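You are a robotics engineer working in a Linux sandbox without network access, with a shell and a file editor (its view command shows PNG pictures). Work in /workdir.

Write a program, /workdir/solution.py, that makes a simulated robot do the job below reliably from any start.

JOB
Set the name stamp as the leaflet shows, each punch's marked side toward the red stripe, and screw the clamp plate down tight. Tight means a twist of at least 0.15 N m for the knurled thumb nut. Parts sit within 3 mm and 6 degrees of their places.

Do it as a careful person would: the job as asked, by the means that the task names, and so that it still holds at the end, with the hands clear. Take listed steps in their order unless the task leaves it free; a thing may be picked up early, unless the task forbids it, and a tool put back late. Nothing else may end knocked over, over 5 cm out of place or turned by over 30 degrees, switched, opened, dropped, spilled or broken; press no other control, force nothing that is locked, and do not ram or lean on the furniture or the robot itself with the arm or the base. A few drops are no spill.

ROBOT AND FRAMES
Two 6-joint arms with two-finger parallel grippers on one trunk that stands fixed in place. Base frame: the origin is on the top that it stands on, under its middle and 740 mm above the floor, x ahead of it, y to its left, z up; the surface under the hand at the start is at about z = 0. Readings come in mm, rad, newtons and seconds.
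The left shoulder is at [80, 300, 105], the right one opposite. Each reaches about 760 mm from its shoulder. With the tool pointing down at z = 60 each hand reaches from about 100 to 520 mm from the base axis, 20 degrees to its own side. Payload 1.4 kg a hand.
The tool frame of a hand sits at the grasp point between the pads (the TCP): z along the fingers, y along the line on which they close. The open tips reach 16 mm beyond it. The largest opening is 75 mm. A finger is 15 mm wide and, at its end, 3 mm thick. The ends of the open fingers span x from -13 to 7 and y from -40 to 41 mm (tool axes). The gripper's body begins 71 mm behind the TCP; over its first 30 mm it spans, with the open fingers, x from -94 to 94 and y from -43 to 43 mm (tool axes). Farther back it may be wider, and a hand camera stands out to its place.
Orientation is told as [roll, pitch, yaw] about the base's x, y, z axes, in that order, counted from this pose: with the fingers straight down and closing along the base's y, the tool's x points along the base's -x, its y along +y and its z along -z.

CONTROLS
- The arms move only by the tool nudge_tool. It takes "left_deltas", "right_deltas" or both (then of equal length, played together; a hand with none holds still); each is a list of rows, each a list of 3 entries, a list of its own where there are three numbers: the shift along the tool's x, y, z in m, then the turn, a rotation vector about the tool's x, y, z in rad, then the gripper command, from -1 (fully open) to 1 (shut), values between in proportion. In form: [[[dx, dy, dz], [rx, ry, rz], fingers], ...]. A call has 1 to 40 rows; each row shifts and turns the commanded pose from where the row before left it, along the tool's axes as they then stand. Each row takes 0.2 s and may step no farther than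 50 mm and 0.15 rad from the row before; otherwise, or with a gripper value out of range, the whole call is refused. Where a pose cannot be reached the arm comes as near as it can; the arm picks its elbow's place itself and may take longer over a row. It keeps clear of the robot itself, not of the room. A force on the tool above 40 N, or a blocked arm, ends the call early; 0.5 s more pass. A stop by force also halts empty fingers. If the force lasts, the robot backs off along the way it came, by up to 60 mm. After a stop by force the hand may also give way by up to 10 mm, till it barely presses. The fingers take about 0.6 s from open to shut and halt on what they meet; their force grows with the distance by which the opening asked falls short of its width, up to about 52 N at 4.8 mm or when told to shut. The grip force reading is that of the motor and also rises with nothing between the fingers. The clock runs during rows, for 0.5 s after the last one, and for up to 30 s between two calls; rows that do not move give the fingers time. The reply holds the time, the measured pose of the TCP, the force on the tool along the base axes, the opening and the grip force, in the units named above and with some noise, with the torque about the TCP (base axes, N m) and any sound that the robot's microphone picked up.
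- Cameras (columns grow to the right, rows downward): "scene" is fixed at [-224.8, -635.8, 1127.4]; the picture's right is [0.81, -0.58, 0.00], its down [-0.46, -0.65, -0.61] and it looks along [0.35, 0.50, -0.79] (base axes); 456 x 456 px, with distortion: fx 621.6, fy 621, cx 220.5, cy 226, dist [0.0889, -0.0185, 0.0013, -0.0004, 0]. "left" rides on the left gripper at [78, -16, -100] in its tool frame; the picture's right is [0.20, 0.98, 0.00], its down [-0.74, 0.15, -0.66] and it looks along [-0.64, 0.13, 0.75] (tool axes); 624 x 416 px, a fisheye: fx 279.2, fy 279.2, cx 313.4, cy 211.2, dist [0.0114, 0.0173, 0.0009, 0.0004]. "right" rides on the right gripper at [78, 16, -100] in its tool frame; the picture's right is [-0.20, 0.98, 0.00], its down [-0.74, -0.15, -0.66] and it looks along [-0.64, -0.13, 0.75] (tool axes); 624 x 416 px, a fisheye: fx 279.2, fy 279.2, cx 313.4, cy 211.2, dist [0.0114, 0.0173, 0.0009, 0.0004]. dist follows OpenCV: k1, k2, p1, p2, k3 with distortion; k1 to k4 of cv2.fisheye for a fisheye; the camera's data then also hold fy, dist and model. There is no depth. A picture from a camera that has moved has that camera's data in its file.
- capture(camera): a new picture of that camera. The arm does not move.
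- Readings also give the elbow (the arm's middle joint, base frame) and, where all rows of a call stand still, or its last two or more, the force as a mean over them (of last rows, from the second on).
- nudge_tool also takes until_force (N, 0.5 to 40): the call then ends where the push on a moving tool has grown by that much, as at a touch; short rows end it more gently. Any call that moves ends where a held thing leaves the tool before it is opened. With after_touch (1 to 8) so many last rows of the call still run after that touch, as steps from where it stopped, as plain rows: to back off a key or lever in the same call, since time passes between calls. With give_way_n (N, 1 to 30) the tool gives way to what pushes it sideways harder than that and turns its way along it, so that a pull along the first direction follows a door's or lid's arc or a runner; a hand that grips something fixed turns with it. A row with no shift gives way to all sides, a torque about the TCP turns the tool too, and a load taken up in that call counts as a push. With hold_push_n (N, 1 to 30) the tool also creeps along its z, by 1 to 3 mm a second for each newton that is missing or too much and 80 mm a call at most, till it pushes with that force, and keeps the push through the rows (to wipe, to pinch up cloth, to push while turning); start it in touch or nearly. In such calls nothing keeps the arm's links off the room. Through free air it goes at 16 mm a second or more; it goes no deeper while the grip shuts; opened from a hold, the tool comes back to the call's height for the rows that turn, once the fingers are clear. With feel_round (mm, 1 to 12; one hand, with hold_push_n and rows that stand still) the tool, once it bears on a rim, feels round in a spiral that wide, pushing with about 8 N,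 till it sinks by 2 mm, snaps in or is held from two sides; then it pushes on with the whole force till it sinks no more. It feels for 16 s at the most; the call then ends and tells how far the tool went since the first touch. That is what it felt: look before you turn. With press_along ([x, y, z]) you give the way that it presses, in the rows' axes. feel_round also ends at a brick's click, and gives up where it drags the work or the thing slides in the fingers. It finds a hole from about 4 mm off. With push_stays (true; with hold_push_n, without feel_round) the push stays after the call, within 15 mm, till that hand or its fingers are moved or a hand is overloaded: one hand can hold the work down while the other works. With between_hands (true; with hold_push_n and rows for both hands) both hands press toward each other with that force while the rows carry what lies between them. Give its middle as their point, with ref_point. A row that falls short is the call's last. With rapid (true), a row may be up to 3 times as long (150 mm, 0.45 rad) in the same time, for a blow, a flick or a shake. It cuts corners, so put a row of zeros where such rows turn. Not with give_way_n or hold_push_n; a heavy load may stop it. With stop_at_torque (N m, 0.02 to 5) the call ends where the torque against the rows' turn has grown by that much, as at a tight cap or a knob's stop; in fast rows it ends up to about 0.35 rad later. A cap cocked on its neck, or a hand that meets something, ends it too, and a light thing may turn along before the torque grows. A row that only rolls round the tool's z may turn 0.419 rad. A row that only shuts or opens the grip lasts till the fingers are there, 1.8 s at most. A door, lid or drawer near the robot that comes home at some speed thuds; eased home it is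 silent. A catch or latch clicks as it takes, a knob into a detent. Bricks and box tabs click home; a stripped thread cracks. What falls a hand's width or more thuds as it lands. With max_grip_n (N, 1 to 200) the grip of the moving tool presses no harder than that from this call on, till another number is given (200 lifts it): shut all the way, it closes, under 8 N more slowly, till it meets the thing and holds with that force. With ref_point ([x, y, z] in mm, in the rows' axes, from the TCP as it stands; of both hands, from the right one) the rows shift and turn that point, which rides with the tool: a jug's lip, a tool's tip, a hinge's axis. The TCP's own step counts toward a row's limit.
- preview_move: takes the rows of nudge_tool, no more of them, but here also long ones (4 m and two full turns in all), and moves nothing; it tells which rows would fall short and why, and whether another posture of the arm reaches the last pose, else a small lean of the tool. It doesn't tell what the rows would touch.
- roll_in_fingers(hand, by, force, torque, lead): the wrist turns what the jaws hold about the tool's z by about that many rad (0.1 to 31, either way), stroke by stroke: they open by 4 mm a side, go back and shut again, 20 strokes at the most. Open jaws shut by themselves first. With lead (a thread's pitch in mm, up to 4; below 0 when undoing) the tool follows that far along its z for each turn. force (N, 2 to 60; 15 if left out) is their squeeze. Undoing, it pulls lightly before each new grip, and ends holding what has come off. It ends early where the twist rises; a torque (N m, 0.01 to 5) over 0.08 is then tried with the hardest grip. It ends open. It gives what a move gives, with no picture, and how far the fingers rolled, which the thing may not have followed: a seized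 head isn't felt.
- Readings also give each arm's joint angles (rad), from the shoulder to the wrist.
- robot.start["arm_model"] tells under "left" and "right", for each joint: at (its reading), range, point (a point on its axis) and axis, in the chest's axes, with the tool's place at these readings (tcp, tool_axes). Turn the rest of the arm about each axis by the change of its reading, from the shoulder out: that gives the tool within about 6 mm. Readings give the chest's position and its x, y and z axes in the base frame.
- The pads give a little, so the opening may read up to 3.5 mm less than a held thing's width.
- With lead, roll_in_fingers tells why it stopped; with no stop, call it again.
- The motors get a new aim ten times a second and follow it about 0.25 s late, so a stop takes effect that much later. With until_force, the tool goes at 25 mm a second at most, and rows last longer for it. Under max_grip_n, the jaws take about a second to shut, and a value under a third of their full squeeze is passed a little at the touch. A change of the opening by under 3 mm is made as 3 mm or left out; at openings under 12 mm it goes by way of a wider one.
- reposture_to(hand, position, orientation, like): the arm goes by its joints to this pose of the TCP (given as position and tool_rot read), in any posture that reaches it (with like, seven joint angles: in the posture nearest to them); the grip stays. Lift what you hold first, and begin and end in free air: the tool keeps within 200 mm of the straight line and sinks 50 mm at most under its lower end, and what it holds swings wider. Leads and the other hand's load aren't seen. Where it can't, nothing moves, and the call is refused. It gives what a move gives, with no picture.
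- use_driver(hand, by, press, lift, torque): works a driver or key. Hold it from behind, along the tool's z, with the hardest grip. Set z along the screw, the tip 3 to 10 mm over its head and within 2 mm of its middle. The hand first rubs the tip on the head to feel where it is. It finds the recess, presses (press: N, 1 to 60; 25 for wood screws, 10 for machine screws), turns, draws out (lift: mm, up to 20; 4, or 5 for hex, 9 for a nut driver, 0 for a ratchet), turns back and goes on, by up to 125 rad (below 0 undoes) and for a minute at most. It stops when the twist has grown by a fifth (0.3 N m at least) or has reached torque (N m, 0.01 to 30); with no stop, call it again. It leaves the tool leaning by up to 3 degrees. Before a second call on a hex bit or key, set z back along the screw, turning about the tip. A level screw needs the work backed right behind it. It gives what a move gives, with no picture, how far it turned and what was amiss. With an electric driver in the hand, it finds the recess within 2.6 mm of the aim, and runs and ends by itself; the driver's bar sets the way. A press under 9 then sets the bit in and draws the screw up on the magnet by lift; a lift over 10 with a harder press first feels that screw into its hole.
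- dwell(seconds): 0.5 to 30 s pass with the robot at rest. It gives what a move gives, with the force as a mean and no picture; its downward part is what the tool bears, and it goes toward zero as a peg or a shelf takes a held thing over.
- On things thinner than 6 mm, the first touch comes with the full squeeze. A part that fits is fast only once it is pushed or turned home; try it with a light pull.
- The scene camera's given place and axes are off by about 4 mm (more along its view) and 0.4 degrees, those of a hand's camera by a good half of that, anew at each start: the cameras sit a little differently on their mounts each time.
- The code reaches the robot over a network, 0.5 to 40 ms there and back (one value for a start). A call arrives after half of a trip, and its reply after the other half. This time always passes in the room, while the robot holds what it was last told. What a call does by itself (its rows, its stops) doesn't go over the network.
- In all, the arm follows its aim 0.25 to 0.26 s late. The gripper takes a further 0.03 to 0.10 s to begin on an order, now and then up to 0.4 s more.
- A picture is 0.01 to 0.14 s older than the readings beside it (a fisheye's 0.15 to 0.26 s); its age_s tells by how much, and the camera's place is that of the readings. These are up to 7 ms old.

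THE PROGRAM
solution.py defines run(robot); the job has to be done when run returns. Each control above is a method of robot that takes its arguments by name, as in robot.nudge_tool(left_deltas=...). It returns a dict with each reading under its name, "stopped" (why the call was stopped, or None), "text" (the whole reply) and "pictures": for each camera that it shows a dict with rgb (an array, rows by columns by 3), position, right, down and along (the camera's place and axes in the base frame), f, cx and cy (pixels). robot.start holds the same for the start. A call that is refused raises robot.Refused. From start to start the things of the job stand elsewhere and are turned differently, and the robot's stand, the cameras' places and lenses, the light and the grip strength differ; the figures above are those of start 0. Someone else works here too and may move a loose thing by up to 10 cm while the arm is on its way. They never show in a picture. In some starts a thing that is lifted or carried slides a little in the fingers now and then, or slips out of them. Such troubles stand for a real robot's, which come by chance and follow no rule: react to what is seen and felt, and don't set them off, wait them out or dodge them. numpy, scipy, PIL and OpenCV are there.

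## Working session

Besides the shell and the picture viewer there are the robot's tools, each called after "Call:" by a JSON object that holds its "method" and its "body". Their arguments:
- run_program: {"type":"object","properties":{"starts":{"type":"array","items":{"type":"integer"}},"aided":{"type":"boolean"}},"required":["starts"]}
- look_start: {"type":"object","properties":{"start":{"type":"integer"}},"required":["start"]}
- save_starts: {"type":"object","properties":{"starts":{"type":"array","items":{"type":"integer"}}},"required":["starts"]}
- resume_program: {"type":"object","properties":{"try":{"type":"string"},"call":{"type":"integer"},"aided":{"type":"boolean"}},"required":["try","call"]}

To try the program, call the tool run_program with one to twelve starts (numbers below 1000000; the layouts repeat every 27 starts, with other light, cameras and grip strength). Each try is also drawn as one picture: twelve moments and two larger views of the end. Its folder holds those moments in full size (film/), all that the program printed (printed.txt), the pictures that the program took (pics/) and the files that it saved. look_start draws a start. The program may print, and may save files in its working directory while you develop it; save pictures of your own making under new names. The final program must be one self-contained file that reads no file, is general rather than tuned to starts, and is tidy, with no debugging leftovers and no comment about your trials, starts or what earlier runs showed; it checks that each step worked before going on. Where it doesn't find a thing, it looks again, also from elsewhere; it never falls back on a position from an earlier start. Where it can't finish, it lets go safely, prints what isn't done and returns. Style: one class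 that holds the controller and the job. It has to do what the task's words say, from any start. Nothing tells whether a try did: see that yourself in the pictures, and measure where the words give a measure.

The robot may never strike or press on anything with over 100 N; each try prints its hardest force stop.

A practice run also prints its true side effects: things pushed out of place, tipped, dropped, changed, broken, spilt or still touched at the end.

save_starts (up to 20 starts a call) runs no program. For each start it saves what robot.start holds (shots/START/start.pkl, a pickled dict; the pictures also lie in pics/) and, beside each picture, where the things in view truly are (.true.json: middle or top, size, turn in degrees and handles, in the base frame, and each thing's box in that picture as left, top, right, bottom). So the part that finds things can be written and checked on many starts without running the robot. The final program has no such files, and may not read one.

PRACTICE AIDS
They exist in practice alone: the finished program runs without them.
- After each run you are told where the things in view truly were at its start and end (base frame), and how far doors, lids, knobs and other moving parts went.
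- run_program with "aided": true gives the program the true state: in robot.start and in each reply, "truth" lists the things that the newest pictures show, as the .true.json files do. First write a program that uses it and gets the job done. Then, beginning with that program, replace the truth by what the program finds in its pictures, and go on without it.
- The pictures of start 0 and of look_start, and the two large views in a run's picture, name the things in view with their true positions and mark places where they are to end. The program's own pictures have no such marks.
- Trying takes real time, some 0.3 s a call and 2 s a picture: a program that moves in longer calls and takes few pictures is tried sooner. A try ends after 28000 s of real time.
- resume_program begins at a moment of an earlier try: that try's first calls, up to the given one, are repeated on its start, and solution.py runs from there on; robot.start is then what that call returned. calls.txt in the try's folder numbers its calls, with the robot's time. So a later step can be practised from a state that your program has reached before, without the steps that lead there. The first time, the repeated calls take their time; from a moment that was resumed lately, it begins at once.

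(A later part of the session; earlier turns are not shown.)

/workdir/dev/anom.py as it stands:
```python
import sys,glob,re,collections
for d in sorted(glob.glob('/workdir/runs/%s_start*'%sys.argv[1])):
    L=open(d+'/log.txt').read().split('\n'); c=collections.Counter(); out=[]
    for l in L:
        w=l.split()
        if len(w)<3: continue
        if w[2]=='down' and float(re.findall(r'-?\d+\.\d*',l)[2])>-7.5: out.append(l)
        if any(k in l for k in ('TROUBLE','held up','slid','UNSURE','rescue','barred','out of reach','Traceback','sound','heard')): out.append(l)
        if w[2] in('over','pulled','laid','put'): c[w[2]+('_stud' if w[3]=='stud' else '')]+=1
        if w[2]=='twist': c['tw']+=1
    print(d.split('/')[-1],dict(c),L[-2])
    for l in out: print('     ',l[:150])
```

Call:
{"method": "run_program", "body": {"starts": [108,109,110,111,112,114,122,125], "aided": true}}

```text
start 108: the program ran to its end; ended at 1464 s after 799 calls; force stops 0; side effects: none; picture: runs/031_start108/film.png
truly, at the start (base frame, mm): letter punch middle [223.0, -336.0, 25.0], turned -54.0 degrees; letter punch middle [398.0, 201.0, 25.0], turned -53.0 degrees; letter punch middle [160.0, 103.0, 16.0], turned -21.0 degrees; letter punch middle [318.0, 99.0, 25.0], turned 90.0 degrees; letter punch middle [170.0, -259.0, 16.0], turned -154.0 degrees; letter punch middle [342.0, 156.0, 25.0], turned 174.0 degrees; letter punch middle [493.0, -276.0, 25.0], turned 100.0 degrees; letter punch middle [437.0, 258.0, 25.0], turned -17.0 degrees; letter punch middle [444.0, 96.0, 25.0], turned 41.0 degrees; letter punch middle [236.0, 225.0, 25.0], turned 177.0 degrees; letter punch middle [477.0, -12.0, 25.0], turned -133.0 degrees; letter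 punch middle [165.0, -53.0, 16.0], turned -60.0 degrees; letter punch middle [442.0, 15.0, 25.0], turned -61.0 degrees; clamp plate middle [260.0, 0.0, 22.0], turned -90.0 degrees; knurled thumb nut middle [488.0, 32.0, 14.0], turned 168.0 degrees; knurled thumb nut middle [467.0, -143.0, 14.0], turned 55.0 degrees
truly, at the end (base frame, mm): letter punch middle [390.0, -66.0, 31.0], turned -90.0 degrees; letter punch middle [390.0, -48.0, 31.0], turned -90.0 degrees; letter punch middle [390.0, -28.0, 31.0], turned -90.0 degrees; letter punch middle [360.0, -18.0, 31.0], turned -90.0 degrees; letter punch middle [360.0, 0.0, 31.0], turned -90.0 degrees; letter punch middle [360.0, 38.0, 31.0], turned -90.0 degrees; letter punch middle [390.0, 48.0, 31.0], turned -90.0 degrees; letter punch middle [390.0, 67.0, 31.0], turned -90.0 degrees; letter punch middle [360.0, -38.0, 31.0], turned -90.0 degrees; letter punch middle [390.0, -9.0, 31.0], turned -90.0 degrees; letter punch middle [390.0, 10.0, 31.0], turned -90.0 degrees; letter punch middle [390.0, 28.0, 31.0], turned -90.0 degrees; letter punch middle [360.0, 19.0, 31.0], turned -90.0 degrees; clamp plate middle [375.0, 0.0, 30.0], turned -90.0 degrees; knurled thumb nut middle [375.0, 112.0, 38.0], turned 147.0 degrees; knurled thumb nut middle [375.0, -112.0, 38.0], turned -104.0 degrees
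Trouble with the clamp plate: sabotage.
Trouble with the clamp plate: sabotage.
Trouble with the clamp plate: stopped in row 5 (left hand): the held thing left the tool; the commanded pose is now the measured one.
Trouble with the clamp plate: sabotage.
Trouble with the clamp plate: stopped in row 5 (left hand): the held thing left the tool; the commanded pose is now the measured one.

start 109: the program ran to its end; ended at 1472 s after 804 calls; force stops 0; side effects: none; picture: runs/031_start109/film.png
truly, at the start (base frame, mm): letter punch middle [184.0, -231.0, 25.0], turned 152.0 degrees; letter punch middle [267.0, 23.0, 25.0], turned -75.0 degrees; letter punch middle [118.0, 195.0, 16.0], turned -99.0 degrees; letter punch middle [390.0, 223.0, 25.0], turned -118.0 degrees; letter punch middle [158.0, 16.0, 25.0], turned -155.0 degrees; letter punch middle [266.0, 123.0, 25.0], turned -116.0 degrees; letter punch middle [347.0, -215.0, 25.0], turned 158.0 degrees; letter punch middle [340.0, 395.0, 25.0], turned 104.0 degrees; letter punch middle [389.0, -51.0, 25.0], turned -162.0 degrees; letter punch middle [240.0, 458.0, 25.0], turned 69.0 degrees; letter punch middle [397.0, 115.0, 25.0], turned -47.0 degrees; letter punch middle [179.0, -79.0, 25.0], turned -161.0 degrees; letter punch middle [398.0, -110.0, 25.0], turned 76.0 degrees; clamp plate middle [210.0, 100.0, 22.0], turned -90.0 degrees; knurled thumb nut middle [428.0, 273.0, 14.0], turned 11.0 degrees; knurled thumb nut middle [403.0, 63.0, 14.0], turned -179.0 degrees
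truly, at the end (base frame, mm): letter punch middle [340.0, 34.0, 31.0], turned -90.0 degrees; letter punch middle [340.0, 53.0, 31.0], turned -90.0 degrees; letter punch middle [340.0, 71.0, 31.0], turned -90.0 degrees; letter punch middle [310.0, 81.0, 31.0], turned -89.0 degrees; letter punch middle [310.0, 100.0, 31.0], turned -90.0 degrees; letter punch middle [310.0, 119.0, 31.0], turned -90.0 degrees; letter punch middle [340.0, 148.0, 31.0], turned -90.0 degrees; letter punch middle [340.0, 167.0, 31.0], turned -90.0 degrees; letter punch middle [310.0, 62.0, 31.0], turned -90.0 degrees; letter punch middle [340.0, 90.0, 31.0], turned -90.0 degrees; letter punch middle [340.0, 110.0, 31.0], turned -89.0 degrees; letter punch middle [340.0, 129.0, 31.0], turned -90.0 degrees; letter punch middle [310.0, 138.0, 31.0], turned -90.0 degrees; clamp plate middle [324.0, 101.0, 30.0], turned -90.0 degrees; knurled thumb nut middle [325.0, 212.0, 38.0], turned -178.0 degrees; knurled thumb nut middle [325.0, -12.0, 38.0], turned -13.0 degrees
Trouble with punch 3 of line 1: the punch has slid in the fingers.
Trouble with the clamp plate: sabotage.
Trouble with the clamp plate: sabotage.
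Trouble with the clamp plate: sabotage.

start 110: the program ran to its end; ended at 1705 s after 957 calls; force stops 0; side effects: none; picture: runs/031_start110/film.png
truly, at the start (base frame, mm): letter punch middle [204.0, -73.0, 25.0], turned 13.0 degrees; letter punch middle [314.0, 264.0, 25.0], turned -55.0 degrees; letter punch middle [158.0, 193.0, 8.0], turned 92.0 degrees; letter punch middle [494.0, 241.0, 25.0], turned 166.0 degrees; letter punch middle [227.0, -270.0, 25.0], turned 56.0 degrees; letter punch middle [460.0, -23.0, 25.0], turned -34.0 degrees; letter punch middle [371.0, -288.0, 25.0], turned 97.0 degrees; letter punch middle [420.0, 375.0, 25.0], turned 105.0 degrees; letter punch middle [437.0, 87.0, 25.0], turned -53.0 degrees; letter punch middle [210.0, 344.0, 25.0], turned -158.0 degrees; letter punch middle [316.0, 56.0, 25.0], turned 135.0 degrees; letter punch middle [254.0, -316.0, 25.0], turned 120.0 degrees; letter punch middle [472.0, 152.0, 25.0], turned -139.0 degrees; clamp plate middle [260.0, 50.0, 22.0], turned -90.0 degrees; knurled thumb nut middle [419.0, 222.0, 14.0], turned 158.0 degrees; knurled thumb nut middle [464.0, -95.0, 14.0], turned -18.0 degrees
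truly, at the end (base frame, mm): letter punch middle [394.0, -16.0, 31.0], turned -93.0 degrees; letter punch middle [394.0, 3.0, 31.0], turned -93.0 degrees; letter punch middle [395.0, 22.0, 31.0], turned -93.0 degrees; letter punch middle [397.0, 41.0, 31.0], turned -93.0 degrees; letter punch middle [451.0, -17.0, 25.0], turned -163.0 degrees; letter punch middle [398.0, 79.0, 31.0], turned -93.0 degrees; letter punch middle [400.0, 98.0, 31.0], turned -93.0 degrees; letter punch middle [397.0, 60.0, 31.0], turned -93.0 degrees; letter punch middle [365.0, 14.0, 31.0], turned -93.0 degrees; letter punch middle [366.0, 33.0, 31.0], turned -93.0 degrees; letter punch middle [401.0, 117.0, 31.0], turned -93.0 degrees; letter punch middle [368.0, 71.0, 31.0], turned -93.0 degrees; letter punch middle [369.0, 90.0, 31.0], turned -93.0 degrees; clamp plate middle [323.0, 49.0, 22.0], turned -90.0 degrees; knurled thumb nut middle [419.0, 222.0, 14.0], turned 158.0 degrees; knurled thumb nut middle [464.0, -95.0, 14.0], turned -18.0 degrees
Trouble with the clamp plate: sabotage.
Trouble with the clamp plate: sabotage.
Trouble with the clamp plate: the plate was missed by the fingers.
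Trouble with the clamp plate: the punch does not stand in its pocket.
Trouble with punch 2 of line 2: the punch was missed by the fingers.
Trouble with punch 2 of line 2: the punch was missed by the fingers.
Trouble with punch 2 of line 2: the punch was missed by the fingers.
Trouble with punch 2 of line 2: the punch is no longer where it was seen.
Trouble with punch 2 of line 2: no hand gets to the place of the punch.
Not done: punch 2 of line 2, the clamp plate, the left nut, the right nut.

start 111: the program ran to its end; ended at 1475 s after 846 calls; force stops 0; side effects: none; picture: runs/031_start111/film.png
truly, at the start (base frame, mm): letter punch middle [207.0, -344.0, 25.0], turned 159.0 degrees; letter punch middle [332.0, 161.0, 25.0], turned -120.0 degrees; letter punch middle [170.0, -37.0, 16.0], turned 97.0 degrees; letter punch middle [439.0, -28.0, 25.0], turned -63.0 degrees; letter punch middle [260.0, -270.0, 25.0], turned -17.0 degrees; letter punch middle [492.0, 94.0, 25.0], turned 56.0 degrees; letter punch middle [536.0, -320.0, 8.0], turned 90.0 degrees; letter punch middle [356.0, 256.0, 25.0], turned 74.0 degrees; letter punch middle [403.0, -236.0, 25.0], turned -170.0 degrees; letter punch middle [171.0, 130.0, 16.0], turned -96.0 degrees; letter punch middle [438.0, 20.0, 25.0], turned 142.0 degrees; letter punch middle [190.0, -213.0, 25.0], turned -173.0 degrees; letter punch middle [469.0, -166.0, 25.0], turned 174.0 degrees; clamp plate middle [260.0, -50.0, 22.0], turned -90.0 degrees; knurled thumb nut middle [504.0, 170.0, 14.0], turned -19.0 degrees; knurled thumb nut middle [478.0, -86.0, 14.0], turned -60.0 degrees
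truly, at the end (base frame, mm): letter punch middle [395.0, -115.0, 31.0], turned -95.0 degrees; letter punch middle [396.0, -96.0, 31.0], turned -94.0 degrees; letter punch middle [398.0, -77.0, 31.0], turned -94.0 degrees; letter punch middle [368.0, -66.0, 31.0], turned -94.0 degrees; letter punch middle [405.0, 17.0, 31.0], turned -94.0 degrees; letter punch middle [373.0, -9.0, 31.0], turned -94.0 degrees; letter punch middle [403.0, -2.0, 31.0], turned -94.0 degrees; letter punch middle [401.0, -36.0, 38.0], turned -94.0 degrees; letter punch middle [367.0, -85.0, 31.0], turned -94.0 degrees; letter punch middle [399.0, -58.0, 31.0], turned -94.0 degrees; letter punch middle [370.0, -47.0, 31.0], turned -94.0 degrees; letter punch middle [402.0, -18.0, 40.0], turned -94.0 degrees; letter punch middle [371.0, -28.0, 31.0], turned -94.0 degrees; clamp plate middle [324.0, -40.0, 22.0], turned -90.0 degrees; knurled thumb nut middle [478.0, -86.0, 14.0], turned -60.0 degrees; spare punch middle [326.0, -326.0, 25.0], turned -85.0 degrees
Trouble with punch 6 of line 1: the punch has slid in the fingers.
Trouble with punch 8 of line 1: the punch has slid in the fingers.
Trouble with punch 1 of line 2: the punch has slid in the fingers.
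Trouble with the clamp plate: sabotage.
Trouble with the clamp plate: sabotage.
Trouble with the clamp plate: sabotage.
Trouble with the clamp plate: the plate was missed by the fingers.
Trouble with the clamp plate: the punch was missed by the fingers.
Trouble with the clamp plate: the punch was missed by the fingers.
Trouble with the clamp plate: the punch was missed by the fingers.
Trouble with the clamp plate: the hand does not get down to the punch.
Trouble with the clamp plate: the punch does not stand in its pocket.
Trouble with punch 2 of line 1: the punch was missed by the fingers.
Not done: punch 2 of line 1, the clamp plate, the left nut, the right nut.

start 112: the program ran to its end; ended at 1782 s after 973 calls; force stops 0; side effects: none; picture: runs/031_start112/film.png
truly, at the start (base frame, mm): letter punch middle [232.0, -111.0, 25.0], turned 68.0 degrees; letter punch middle [484.0, 83.0, 25.0], turned -142.0 degrees; letter punch middle [245.0, 405.0, 25.0], turned 38.0 degrees; letter punch middle [441.0, 190.0, 25.0], turned -27.0 degrees; letter punch middle [197.0, 117.0, 25.0], turned 110.0 degrees; letter punch middle [319.0, 192.0, 25.0], turned -27.0 degrees; letter punch middle [437.0, -281.0, 25.0], turned 78.0 degrees; letter punch middle [543.0, 330.0, 8.0], turned 97.0 degrees; letter punch middle [367.0, -111.0, 25.0], turned -116.0 degrees; letter punch middle [190.0, 194.0, 25.0], turned 179.0 degrees; letter punch middle [456.0, 45.0, 25.0], turned -160.0 degrees; letter punch middle [164.0, 14.0, 8.0], turned 180.0 degrees; letter punch middle [450.0, 141.0, 25.0], turned 98.0 degrees; clamp plate middle [260.0, 50.0, 22.0], turned -90.0 degrees; knurled thumb nut middle [489.0, -14.0, 14.0], turned 149.0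 degrees; knurled thumb nut middle [498.0, -97.0, 14.0], turned -145.0 degrees
truly, at the end (base frame, mm): letter punch middle [390.0, -16.0, 31.0], turned -90.0 degrees; letter punch middle [390.0, 3.0, 31.0], turned -90.0 degrees; letter punch middle [390.0, 22.0, 31.0], turned -89.0 degrees; letter punch middle [390.0, 41.0, 31.0], turned -90.0 degrees; letter punch middle [390.0, 117.0, 31.0], turned -90.0 degrees; letter punch middle [390.0, 79.0, 31.0], turned -90.0 degrees; letter punch middle [390.0, 98.0, 31.0], turned -89.0 degrees; letter punch middle [360.0, 50.0, 31.0], turned -90.0 degrees; letter punch middle [360.0, 12.0, 31.0], turned -90.0 degrees; letter punch middle [360.0, 31.0, 31.0], turned -90.0 degrees; letter punch middle [390.0, 60.0, 31.0], turned -90.0 degrees; letter punch middle [360.0, 88.0, 31.0], turned -90.0 degrees; letter punch middle [360.0, 69.0, 31.0], turned -89.0 degrees; clamp plate middle [375.0, 51.0, 30.0], turned -90.0 degrees; knurled thumb nut middle [375.0, -62.0, 38.0], turned -56.0 degrees; knurled thumb nut middle [375.0, 162.0, 38.0], turned 75.0 degrees
Trouble with punch 5 of line 2: the punch is no longer where it was seen.
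Trouble with the clamp plate: sabotage.
Trouble with the clamp plate: sabotage.
Trouble with the clamp plate: sabotage.

start 114: the program ran to its end; ended at 2582 s after 1361 calls; force stops 0; side effects: none; picture: runs/031_start114/film.png
truly, at the start (base frame, mm): letter punch middle [151.0, -203.0, 8.0], turned 153.0 degrees; letter punch middle [429.0, 216.0, 25.0], turned 21.0 degrees; letter punch middle [283.0, 214.0, 25.0], turned 89.0 degrees; letter punch middle [453.0, -43.0, 25.0], turned 25.0 degrees; letter punch middle [146.0, -33.0, 8.0], turned -92.0 degrees; letter punch middle [336.0, 254.0, 25.0], turned 114.0 degrees; letter punch middle [418.0, -236.0, 25.0], turned 52.0 degrees; letter punch middle [378.0, 372.0, 25.0], turned -58.0 degrees; letter punch middle [501.0, -137.0, 25.0], turned -169.0 degrees; letter punch middle [279.0, 456.0, 8.0], turned 16.0 degrees; letter punch middle [440.0, 65.0, 25.0], turned 50.0 degrees; letter punch middle [168.0, 39.0, 16.0], turned -95.0 degrees; letter punch middle [478.0, 124.0, 25.0], turned 101.0 degrees; clamp plate middle [260.0, 50.0, 22.0], turned -90.0 degrees; knurled thumb nut middle [392.0, 285.0, 14.0], turned -75.0 degrees; knurled thumb nut middle [454.0, -83.0, 14.0], turned -11.0 degrees
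truly, at the end (base frame, mm): letter punch middle [390.0, -16.0, 31.0], turned -90.0 degrees; letter punch middle [390.0, 3.0, 31.0], turned -91.0 degrees; letter punch middle [390.0, 22.0, 31.0], turned -90.0 degrees; letter punch middle [360.0, 31.0, 31.0], turned -90.0 degrees; letter punch middle [390.0, 116.0, 31.0], turned -90.0 degrees; letter punch middle [361.0, 69.0, 31.0], turned -90.0 degrees; letter punch middle [390.0, 98.0, 31.0], turned -90.0 degrees; letter punch middle [390.0, 60.0, 31.0], turned -90.0 degrees; letter punch middle [360.0, 12.0, 31.0], turned -91.0 degrees; letter punch middle [390.0, 41.0, 31.0], turned -90.0 degrees; letter punch middle [360.0, 50.0, 31.0], turned -90.0 degrees; letter punch middle [390.0, 79.0, 31.0], turned -90.0 degrees; letter punch middle [361.0, 89.0, 31.0], turned -90.0 degrees; clamp plate middle [375.0, 49.0, 30.0], turned -91.0 degrees; knurled thumb nut middle [376.0, 162.0, 38.0], turned -92.0 degrees; knurled thumb nut middle [375.0, -62.0, 38.0], turned -4.0 degrees
Trouble with punch 1 of line 1: the punch is no longer where it was seen.
Trouble with punch 1 of line 1: stopped in row 7 (left hand): the held thing left the tool; the commanded pose is now the measured one.
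Trouble with punch 3 of line 2: stopped in row 11 (right hand): the held thing left the tool; the commanded pose is now the measured one.
Trouble with punch 3 of line 2: the punch is no longer where it was seen.
Trouble with punch 3 of line 2: the punch is no longer where it was seen.
Trouble with punch 3 of line 2: the punch is no longer where it was seen.
Trouble with punch 3 of line 2: the punch is no longer where it was seen.
Trouble with punch 3 of line 2: the punch is no longer where it was seen.
Trouble with punch 3 of line 2: the punch does not go into its pocket.
Trouble with the clamp plate: stopped in row 5 (left hand): the held thing left the tool; the commanded pose is now the measured one.
Trouble with the clamp plate: sabotage.
Trouble with the clamp plate: sabotage.
Trouble with the clamp plate: the plate was missed by the fingers.

start 122: the program ran to its end; ended at 2099 s after 1070 calls; force stops 0; side effects: none; picture: runs/031_start122/film.png
truly, at the start (base frame, mm): letter punch middle [102.0, -179.0, 8.0], turned 69.0 degrees; letter punch middle [375.0, 191.0, 25.0], turned 150.0 degrees; letter punch middle [93.0, 130.0, 8.0], turned -134.0 degrees; letter punch middle [376.0, 233.0, 25.0], turned -172.0 degrees; letter punch middle [169.0, -242.0, 25.0], turned -65.0 degrees; letter punch middle [391.0, 74.0, 25.0], turned -170.0 degrees; letter punch middle [361.0, -343.0, 25.0], turned 134.0 degrees; letter punch middle [269.0, 315.0, 25.0], turned 81.0 degrees; letter punch middle [265.0, 30.0, 25.0], turned 116.0 degrees; letter punch middle [105.0, 191.0, 8.0], turned 76.0 degrees; letter punch middle [418.0, 209.0, 25.0], turned 16.0 degrees; letter punch middle [101.0, -105.0, 8.0], turned -91.0 degrees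; letter punch middle [427.0, -126.0, 25.0], turned 115.0 degrees; clamp plate middle [210.0, 0.0, 22.0], turned -90.0 degrees; knurled thumb nut middle [442.0, 140.0, 14.0], turned 154.0 degrees; knurled thumb nut middle [429.0, -200.0, 14.0], turned 86.0 degrees
truly, at the end (base frame, mm): letter punch middle [339.0, -66.0, 31.0], turned -90.0 degrees; letter punch middle [340.0, -48.0, 31.0], turned -91.0 degrees; letter punch middle [339.0, -28.0, 31.0], turned -90.0 degrees; letter punch middle [339.0, -9.0, 31.0], turned -91.0 degrees; letter punch middle [310.0, 0.0, 31.0], turned -90.0 degrees; letter punch middle [310.0, 38.0, 31.0], turned -90.0 degrees; letter punch middle [340.0, 48.0, 31.0], turned -91.0 degrees; letter punch middle [340.0, 66.0, 31.0], turned -90.0 degrees; letter punch middle [310.0, -38.0, 31.0], turned -90.0 degrees; letter punch middle [310.0, -19.0, 31.0], turned -90.0 degrees; letter punch middle [340.0, 9.0, 31.0], turned -90.0 degrees; letter punch middle [340.0, 28.0, 31.0], turned -91.0 degrees; letter punch middle [310.0, 19.0, 31.0], turned -90.0 degrees; clamp plate middle [325.0, 1.0, 30.0], turned -91.0 degrees; knurled thumb nut middle [325.0, 112.0, 38.0], turned 131.0 degrees; knurled thumb nut middle [324.0, -112.0, 38.0], turned 112.0 degrees
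Trouble with punch 2 of line 1: stopped in row 10 (left hand): the held thing left the tool; the commanded pose is now the measured one.
Trouble with punch 4 of line 1: stopped in row 8 (right hand): the held thing left the tool; the commanded pose is now the measured one.
Trouble with the clamp plate: sabotage.
Trouble with the clamp plate: sabotage.
Trouble with the clamp plate: stopped in row 6 (right hand): the held thing left the tool; the commanded pose is now the measured one.

start 125: the program ran to its end; ended at 1353 s after 769 calls; force stops 0; side effects: none; picture: runs/031_start125/film.png
truly, at the start (base frame, mm): letter punch middle [218.0, -415.0, 25.0], turned -34.0 degrees; letter punch middle [395.0, 89.0, 25.0], turned -147.0 degrees; letter punch middle [154.0, -55.0, 25.0], turned 23.0 degrees; letter punch middle [279.0, 103.0, 25.0], turned 2.0 degrees; letter punch middle [149.0, -311.0, 25.0], turned 69.0 degrees; letter punch middle [396.0, 49.0, 25.0], turned 64.0 degrees; letter punch middle [385.0, -303.0, 25.0], turned -122.0 degrees; letter punch middle [431.0, 246.0, 25.0], turned -51.0 degrees; letter punch middle [446.0, -243.0, 25.0], turned 80.0 degrees; letter punch middle [152.0, 213.0, 25.0], turned 65.0 degrees; letter punch middle [446.0, -91.0, 25.0], turned -31.0 degrees; letter punch middle [189.0, -361.0, 25.0], turned -51.0 degrees; letter punch middle [389.0, -189.0, 25.0], turned 124.0 degrees; clamp plate middle [210.0, -50.0, 22.0], turned -90.0 degrees; knurled thumb nut middle [459.0, 97.0, 12.0], turned 63.0 degrees; knurled thumb nut middle [371.0, -246.0, 14.0], turned 3.0 degrees
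truly, at the end (base frame, mm): letter punch middle [340.0, -116.0, 31.0], turned -90.0 degrees; letter punch middle [340.0, -97.0, 31.0], turned -89.0 degrees; letter punch middle [340.0, -78.0, 31.0], turned -91.0 degrees; letter punch middle [340.0, -59.0, 31.0], turned -90.0 degrees; letter punch middle [310.0, -50.0, 31.0], turned -90.0 degrees; letter punch middle [310.0, -31.0, 31.0], turned -90.0 degrees; letter punch middle [340.0, -2.0, 31.0], turned -90.0 degrees; letter punch middle [340.0, 17.0, 31.0], turned -89.0 degrees; letter punch middle [310.0, -87.0, 31.0], turned -90.0 degrees; letter punch middle [310.0, -68.0, 31.0], turned -90.0 degrees; letter punch middle [340.0, -40.0, 31.0], turned -90.0 degrees; letter punch middle [310.0, -12.0, 31.0], turned -90.0 degrees; letter punch middle [340.0, -21.0, 31.0], turned -90.0 degrees; clamp plate middle [294.0, -56.0, 32.0], turned -90.0 degrees; knurled thumb nut middle [460.0, 98.0, 12.0], turned 62.0 degrees; knurled thumb nut middle [371.0, -246.0, 14.0], turned 3.0 degrees
Trouble with punch 2 of line 1: the punch does not go into its pocket.
Trouble with punch 3 of line 2: the hand does not get down to the punch.
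Trouble with punch 3 of line 2: the hand does not get down to the punch.
Trouble with the clamp plate: sabotage.
Trouble with the clamp plate: sabotage.
Trouble with the clamp plate: sabotage.
Trouble with the clamp plate: the plate can't be reached.
Trouble with the clamp plate: the plate can't be reached.
Trouble with the clamp plate: the plate was missed by the fingers.
Trouble with the clamp plate: the plate is not found.
Trouble with the clamp plate: the plate is not found.
Trouble with the clamp plate: the plate is not found.
Trouble with the clamp plate: the plate is not found.
Not done: the clamp plate, the left nut, the right nut.
```

```bash
cd /workdir && wc -l src/*.py && python3 dev/anom.py 031 | head -150
```

```text
   113 src/a_head.py
   272 src/b_geometry.py
   190 src/c_motion.py
   453 src/d_vision.py
   103 src/e_room.py
   264 src/f_search.py
   339 src/g_handle.py
   280 src/h_job.py
  2014 total
031_start108 {'put': 5, 'over': 13, 'laid': 1, 'over_stud': 2, 'pulled': 2, 'tw': 4} 799 1464 END real 1879 cpu 80
      404 742 TROUBLE the clamp plate sabotage
      451 821 TROUBLE the clamp plate sabotage
      489 896 TROUBLE the clamp plate stopped in row 5 (left hand): the held thing left the tool; the commanded pose is now the measured one
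      534 975 TROUBLE the clamp plate sabotage
      576 1056 TROUBLE the clamp plate stopped in row 5 (left hand): the held thing left the tool; the commanded pose is now the measured one
031_start109 {'over': 15, 'put': 7, 'laid': 1, 'over_stud': 2, 'pulled': 2, 'tw': 3} 804 1472 END real 1880 cpu 71
      96 193    down [-7.65 -3.5   0.24] [-0.38  1.42  0.66]
      105 208    down [-6.92 -5.34  0.33] [-0.8   1.3   0.74]
      141 277    slid [  0.74   1.41 -10.44] 0.50
      141 277 TROUBLE punch 3 of line 1 the punch has slid in the fingers
      428 795 TROUBLE the clamp plate sabotage
      454 838   rescue plate [-32.07   7.91  19.37] 3.3 left 268.8002067321875 0.0 0.0 12.557420946054393
      502 916 TROUBLE the clamp plate sabotage
      529 970   rescue plate [-37.84   1.37  20.04] 3.7 left 270.6598597372003 5.0 0.0 14.284074913225602
      580 1059 TROUBLE the clamp plate sabotage
031_start110 {'over': 13, 'put': 15} 957 1705 END real 1967 cpu 137
      477 904 TROUBLE the clamp plate sabotage
      507 948   rescue plate [-40.32  -0.55  20.7 ] 3.6 left 270.14656313897933 5.0 0.0 16.56311235833233
      554 1020 TROUBLE the clamp plate sabotage
      584 1068   rescue plate [-21.19  10.37  23.46] 11.3 left 270.0012260110061 5.0 0.0 22.470125683377763
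      621 1130   rescue plate [-21.51  11.31  22.68] 11.5 left 270.0554332848657 10.0 0.0 21.577990854743465
      659 1194   rescue plate [-21.64  11.11  22.85] 12.5 left 270.0473603857563 25.0 0.0 21.556224694708156
      697 1262   rescue plate [-21.18   9.01  22.45] 11.5 left 270.03899190919293 0.0 0.0 21.636955201033512
      736 1332   rescue plate [-21.68   7.17  22.6 ] 11.4 right 90.0971807785738 15.0 0.0 21.500803054751366
      782 1410 TROUBLE the clamp plate the plate was missed by the fingers
      817 1461 TROUBLE the clamp plate the punch does not stand in its pocket
      840 1494 TROUBLE punch 2 of line 2 the punch was missed by the fingers
      855 1517 TROUBLE punch 2 of line 2 the punch was missed by the fingers
      874 1545 TROUBLE punch 2 of line 2 the punch was missed by the fingers
      886 1568 TROUBLE punch 2 of line 2 the punch is no longer where it was seen
      906 1601    slid [  0.85  -0.37 -13.05] 0.50
      955 1698 TROUBLE punch 2 of line 2 no hand gets to the place of the punch
031_start111 {'put': 12, 'over': 15} 846 1475 END real 1787 cpu 123
      57 108    barred [29.08 14.33] right hand would fall short: row 17 (row 17: the arm would meet the robot's body; short by 23.0 mm and 0.0 rad; no clea
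      202 367    slid [ 1.3   0.05 -7.77] 0.33
      202 367 TROUBLE punch 6 of line 1 the punch has slid in the fingers
      319 585    slid [ 0.86 -0.53 -6.19] 0.45
      319 585 TROUBLE punch 8 of line 1 the punch has slid in the fingers
      373 668    down [1.77 4.87 5.47] [ 2.28  0.   -0.51]
      376 673    slid [  1.67  -0.95 -10.69] 0.33
      376 673 TROUBLE punch 1 of line 2 the punch has slid in the fingers
      402 711    down [-5.03 -4.71  5.06] [-0.37  1.49  0.33]
      538 944 TROUBLE the clamp plate sabotage
      576 1006 TROUBLE the clamp plate sabotage
      601 1051   rescue plate [-32.89  -9.22  18.83] 4.4 right 89.87824372588636 0.0 3.0 13.13443137895357
      649 1138 TROUBLE the clamp plate sabotage
      690 1201 TROUBLE the clamp plate the plate was missed by the fingers
      722 1258 TROUBLE the clamp plate the punch was missed by the fingers
      758 1329 TROUBLE the clamp plate the punch was missed by the fingers
      775 1361 TROUBLE the clamp plate the punch was missed by the fingers
      784 1374   rescue punch [55.21  9.19 31.2 ] 8.8 right 90.00662952534756 15.0 6.0 3.0124165103878378
      797 1394    held up 14.207056941874463
      797 1394 TROUBLE the clamp plate the hand does not get down to the punch
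      797 1394   rescue punch [55.03 19.04 31.2 ] 10.2 right 80.00589291142006 15.0 9.0 10.044366538699297
      812 1413    held up 6.7291664928314034
      828 1438 TROUBLE the clamp plate the punch does not stand in its pocket
      843 1468 TROUBLE punch 2 of line 1 the punch was missed by the fingers
031_start112 {'put': 15, 'over': 13, 'laid': 1, 'over_stud': 2, 'pulled': 2, 'tw': 2} 973 1782 END real 2166 cpu 117
      495 927 TROUBLE punch 5 of line 2 the punch is no longer where it was seen
      545 1008 TROUBLE the clamp plate sabotage
      573 1047   rescue plate [-37.     8.07  19.69] 5.1 left 270.3140091475098 10.0 0.0 14.215119579434427
      624 1135 TROUBLE the clamp plate sabotage
      649 1179   rescue plate [-33.44   2.64  19.25] 3.8 left 270.11573805402367 0.0 0.0 13.589151467231986
      702 1272 TROUBLE the clamp plate sabotage
031_start114 {'put': 19, 'over': 17, 'laid': 1, 'over_stud': 2, 'pulled': 2, 'tw': 3} 1361 2582 END real 2948 cpu 202
      96 204 TROUBLE punch 1 of line 1 the punch is no longer where it was seen
      183 374 TROUBLE punch 1 of line 1 stopped in row 7 (left hand): the held thing left the tool; the commanded pose is now the measured one
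      502 941 TROUBLE punch 3 of line 2 stopped in row 11 (right hand): the held thing left the tool; the commanded pose is now the measured one
      519 975 TROUBLE punch 3 of line 2 the punch is no longer where it was seen
      565 1060 TROUBLE punch 3 of line 2 the punch is no longer where it was seen
      612 1152 TROUBLE punch 3 of line 2 the punch is no longer where it was seen
      659 1240 TROUBLE punch 3 of line 2 the punch is no longer where it was seen
      706 1331 TROUBLE punch 3 of line 2 the punch is no longer where it was seen
      766 1446    down [-4.09 -5.57  1.19] [-0.52  0.78  0.55]
      773 1459    down [-4.72 -5.11  1.73] [-0.56  1.1   0.63]
      781 1472    down [-4.83 -4.82  1.74] [-0.41  1.03  0.61]
      788 1485    down [-4.64 -5.25  0.68] [-0.66  0.99  0.46]
      788 1485 TROUBLE punch 3 of line 2 the punch does not go into its pocket
      795 1496   !! right hand out of reach, approached as far as the arm can: row 1 (row 1: the arm can't take that pose from this posture; short by 0.0 mm
      904 1692 TROUBLE the clamp plate stopped in row 5 (left hand): the held thing left the tool; the commanded pose is now the measured one
      932 1746   rescue plate [-39.98  -5.9   20.57] 4.6 left 269.46370964963086 10.0 0.0 15.636792320294646
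      982 1833 TROUBLE the clamp plate sabotage
      1012 1898   rescue plate [-32.35  -4.09  18.93] 4.6 right 90.30368978605607 15.0 3.0 12.875120282758786
      1062 1988 TROUBLE the clamp plate sabotage
      1099 2062 TROUBLE the clamp plate the plate was missed by the fingers
      1130 2132   rescue plate [-21.7    4.51  22.89] 12.5 left 270.04028658549174 5.0 6.0 21.645787901193895
      1300 2459   !! right hand out of reach, approached as far as the arm can: row 1 (row 1: the arm can't take that pose from this posture; short by 0.0 m
031_start122 {'put': 19, 'over': 13, 'laid': 1, 'over_stud': 2, 'pulled': 2, 'tw': 5} 1070 2099 END real 2491 cpu 159
      170 368   rescue punch [-190.31 -179.53    7.5 ] 15.0 right 70.00515629749255 -20.0 9.0 2.7205020302145644
      259 539 TROUBLE punch 2 of line 1 stopped in row 10 (left hand): the held thing left the tool; the commanded pose is now the measured one
      375 760 TROUBLE punch 4 of line 1 stopped in row 8 (right hand): the held thing left the tool; the commanded pose is now the measured one
      665 1323 TROUBLE the clamp plate sabotage
      695 1388   rescue plate [-42.31  11.83  20.72] 3.8 right 89.15286130373997 0.0 0.0 16.441749093593057
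      745 1478 TROUBLE the clamp plate sabotage
      775 1542   rescue plate [-38.29   8.68  20.25] 4.4 right 88.69241940140479 0.0 0.0 14.493699440659528
      817 1615 TROUBLE the clamp plate stopped in row 6 (right hand): the held thing left the tool; the commanded pose is now the measured one
      848 1670   rescue plate [-33.22  15.49  19.62] 4.4 left 270.04279876865564 5.0 3.0 13.274259349881765
031_start125 {'put': 6, 'over': 17} 769 1353 END real 1636 cpu 108
      112 216    down [-3.22 -5.45 -4.25] [-1.21  0.6   0.17]
      120 230    down [-2.63 -4.05 -4.2 ] [-0.97  0.44 -0.53]
      127 243    down [-4.03 -4.39 -4.08] [-1.16  0.74  0.37]
      135 257    down [-3.09 -4.66 -4.16] [-0.98  0.45  0.6 ]
      135 257 TROUBLE punch 2 of line 1 the punch does not go into its pocket
      344 637    barred [5.68 4.21] right hand would fall short: row 17 (row 17: the arm would meet the robot's body; short by 14.0 mm and 0.0 rad; no clear
      350 647   !! right hand out of reach, approached as far as the arm can: row 6 (row 6: the arm would meet the robot's body; short by 3.0 mm and 0.0 rad
      350 647    held up 8.388287388377535
      350 647 TROUBLE punch 3 of line 2 the hand does not get down to the punch
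      351 647    barred [7.12 5.49] right hand would fall short: row 17 (row 17: the arm would meet the robot's body; short by 13.0 mm and 0.0 rad; no clear
      359 655   !! right hand out of reach, approached as far as the arm can: row 5 (row 5: the arm would meet the robot's body; short by 4.0 mm and 0.0 rad
      359 655    held up 9.541964055332357
      359 655 TROUBLE punch 3 of line 2 the hand does not get down to the punch
      360 655    barred [5.29 2.22] right hand would fall short: row 17 (row 17: the arm would meet the robot's body; short by 18.0 mm and 0.0 rad; no clear
      361 655    barred [5.45 4.13] right hand would fall short: row 17 (row 17: the arm would meet the robot's body; short by 18.0 mm and 0.0 rad; no clear
      369 664   !! right hand out of reach, approached as far as the arm can: row 5 (row 5: the arm would meet the robot's body; short by 4.0 mm and 0.0 rad
      369 664    held up 5.940364207164492
      476 849 TROUBLE the clamp plate sabotage
      514 919 TROUBLE the clamp plate sabotage
      547 978   rescue plate [-35.36   6.4   19.69] 4.5 right 89.02755187551864 0.0 0.0 13.35519918012532
      595 1064 TROUBLE the clamp plate sabotage
      621 1101   rescue plate [ 0.87 -6.92 35.52] inf left 89.74576143354759 -55.0 0.0 37.16437737452397
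      621 1101   rescue plate [ 0.87 -6.92 35.52] inf left 89.74576143354759 -55.0 0.0 37.16437737452397
      621 1101   rescue plate [ 0.87 -6.92 35.52] inf left 89.74576143354759 -55.0 0.0 37.16437737452397
      621 1101   rescue plate [ 0.87 -6.92 35.52] inf left 89.74576143354759 -55.0 0.0 37.16437737452397
      621 1101   rescue plate [ 0.87 -6.92 35.52] inf left 89.74576143354759 -55.0 0.0 37.16437737452397
      621 1101   rescue plate [ 0.87 -6.92 35.52] inf left 89.74576143354759 -55.0 0.0 37.16437737452397
      621 1101   rescue plate [ 0.87 -6.92 35.52] inf left 89.74576143354759 -55.0 0.0 37.16437737452397
      621 1101   rescue plate [ 0.87 -6.92 35.52] inf left 89.74576143354759 -55.0 0.0 37.16437737452397
      621 1101 TROUBLE the clamp plate the plate can't be reached
      647 1144   rescue plate [ 0.92 -6.85 35.74] inf left 89.86860134771025 -55.0 0.0 37.07198239857133
      647 1144   rescue plate [ 0.92 -6.85 35.74] inf left 89.86860134771025 -55.0 0.0 37.07198239857133
      647 1144   rescue plate [ 0.92 -6.85 35.74] inf left 89.86860134771025 -55.0 0.0 37.07198239857133
      647 1144   rescue plate [ 0.92 -6.85 35.74] inf left 89.86860134771025 -55.0 0.0 37.07198239857133
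      647 1144   rescue plate [ 0.92 -6.85 35.74] inf left 89.86860134771025 -55.0 0.0 37.07198239857133
      647 1144   rescue plate [ 0.92 -6.85 35.74] inf left 89.86860134771025 -55.0 0.0 37.07198239857133
      647 1144   rescue plate [ 0.92 -6.85 35.74] inf left 89.86860134771025 -55.0 0.0 37.07198239857133
      647 1144   rescue plate [ 0.92 -6.85 35.74] inf left 89.86860134771025 -55.0 0.0 37.07198239857133
      647 1144 TROUBLE the clamp plate the plate can't be reached
      680 1204 TROUBLE the clamp plate the plate was missed by the fingers
      705 1241 TROUBLE the clamp plate the plate is not found
      725 1274 TROUBLE the clamp plate the plate is not found
      747 1309 TROUBLE the clamp plate the plate is not found
      767 1345 TROUBLE the clamp plate the plate is not found
```

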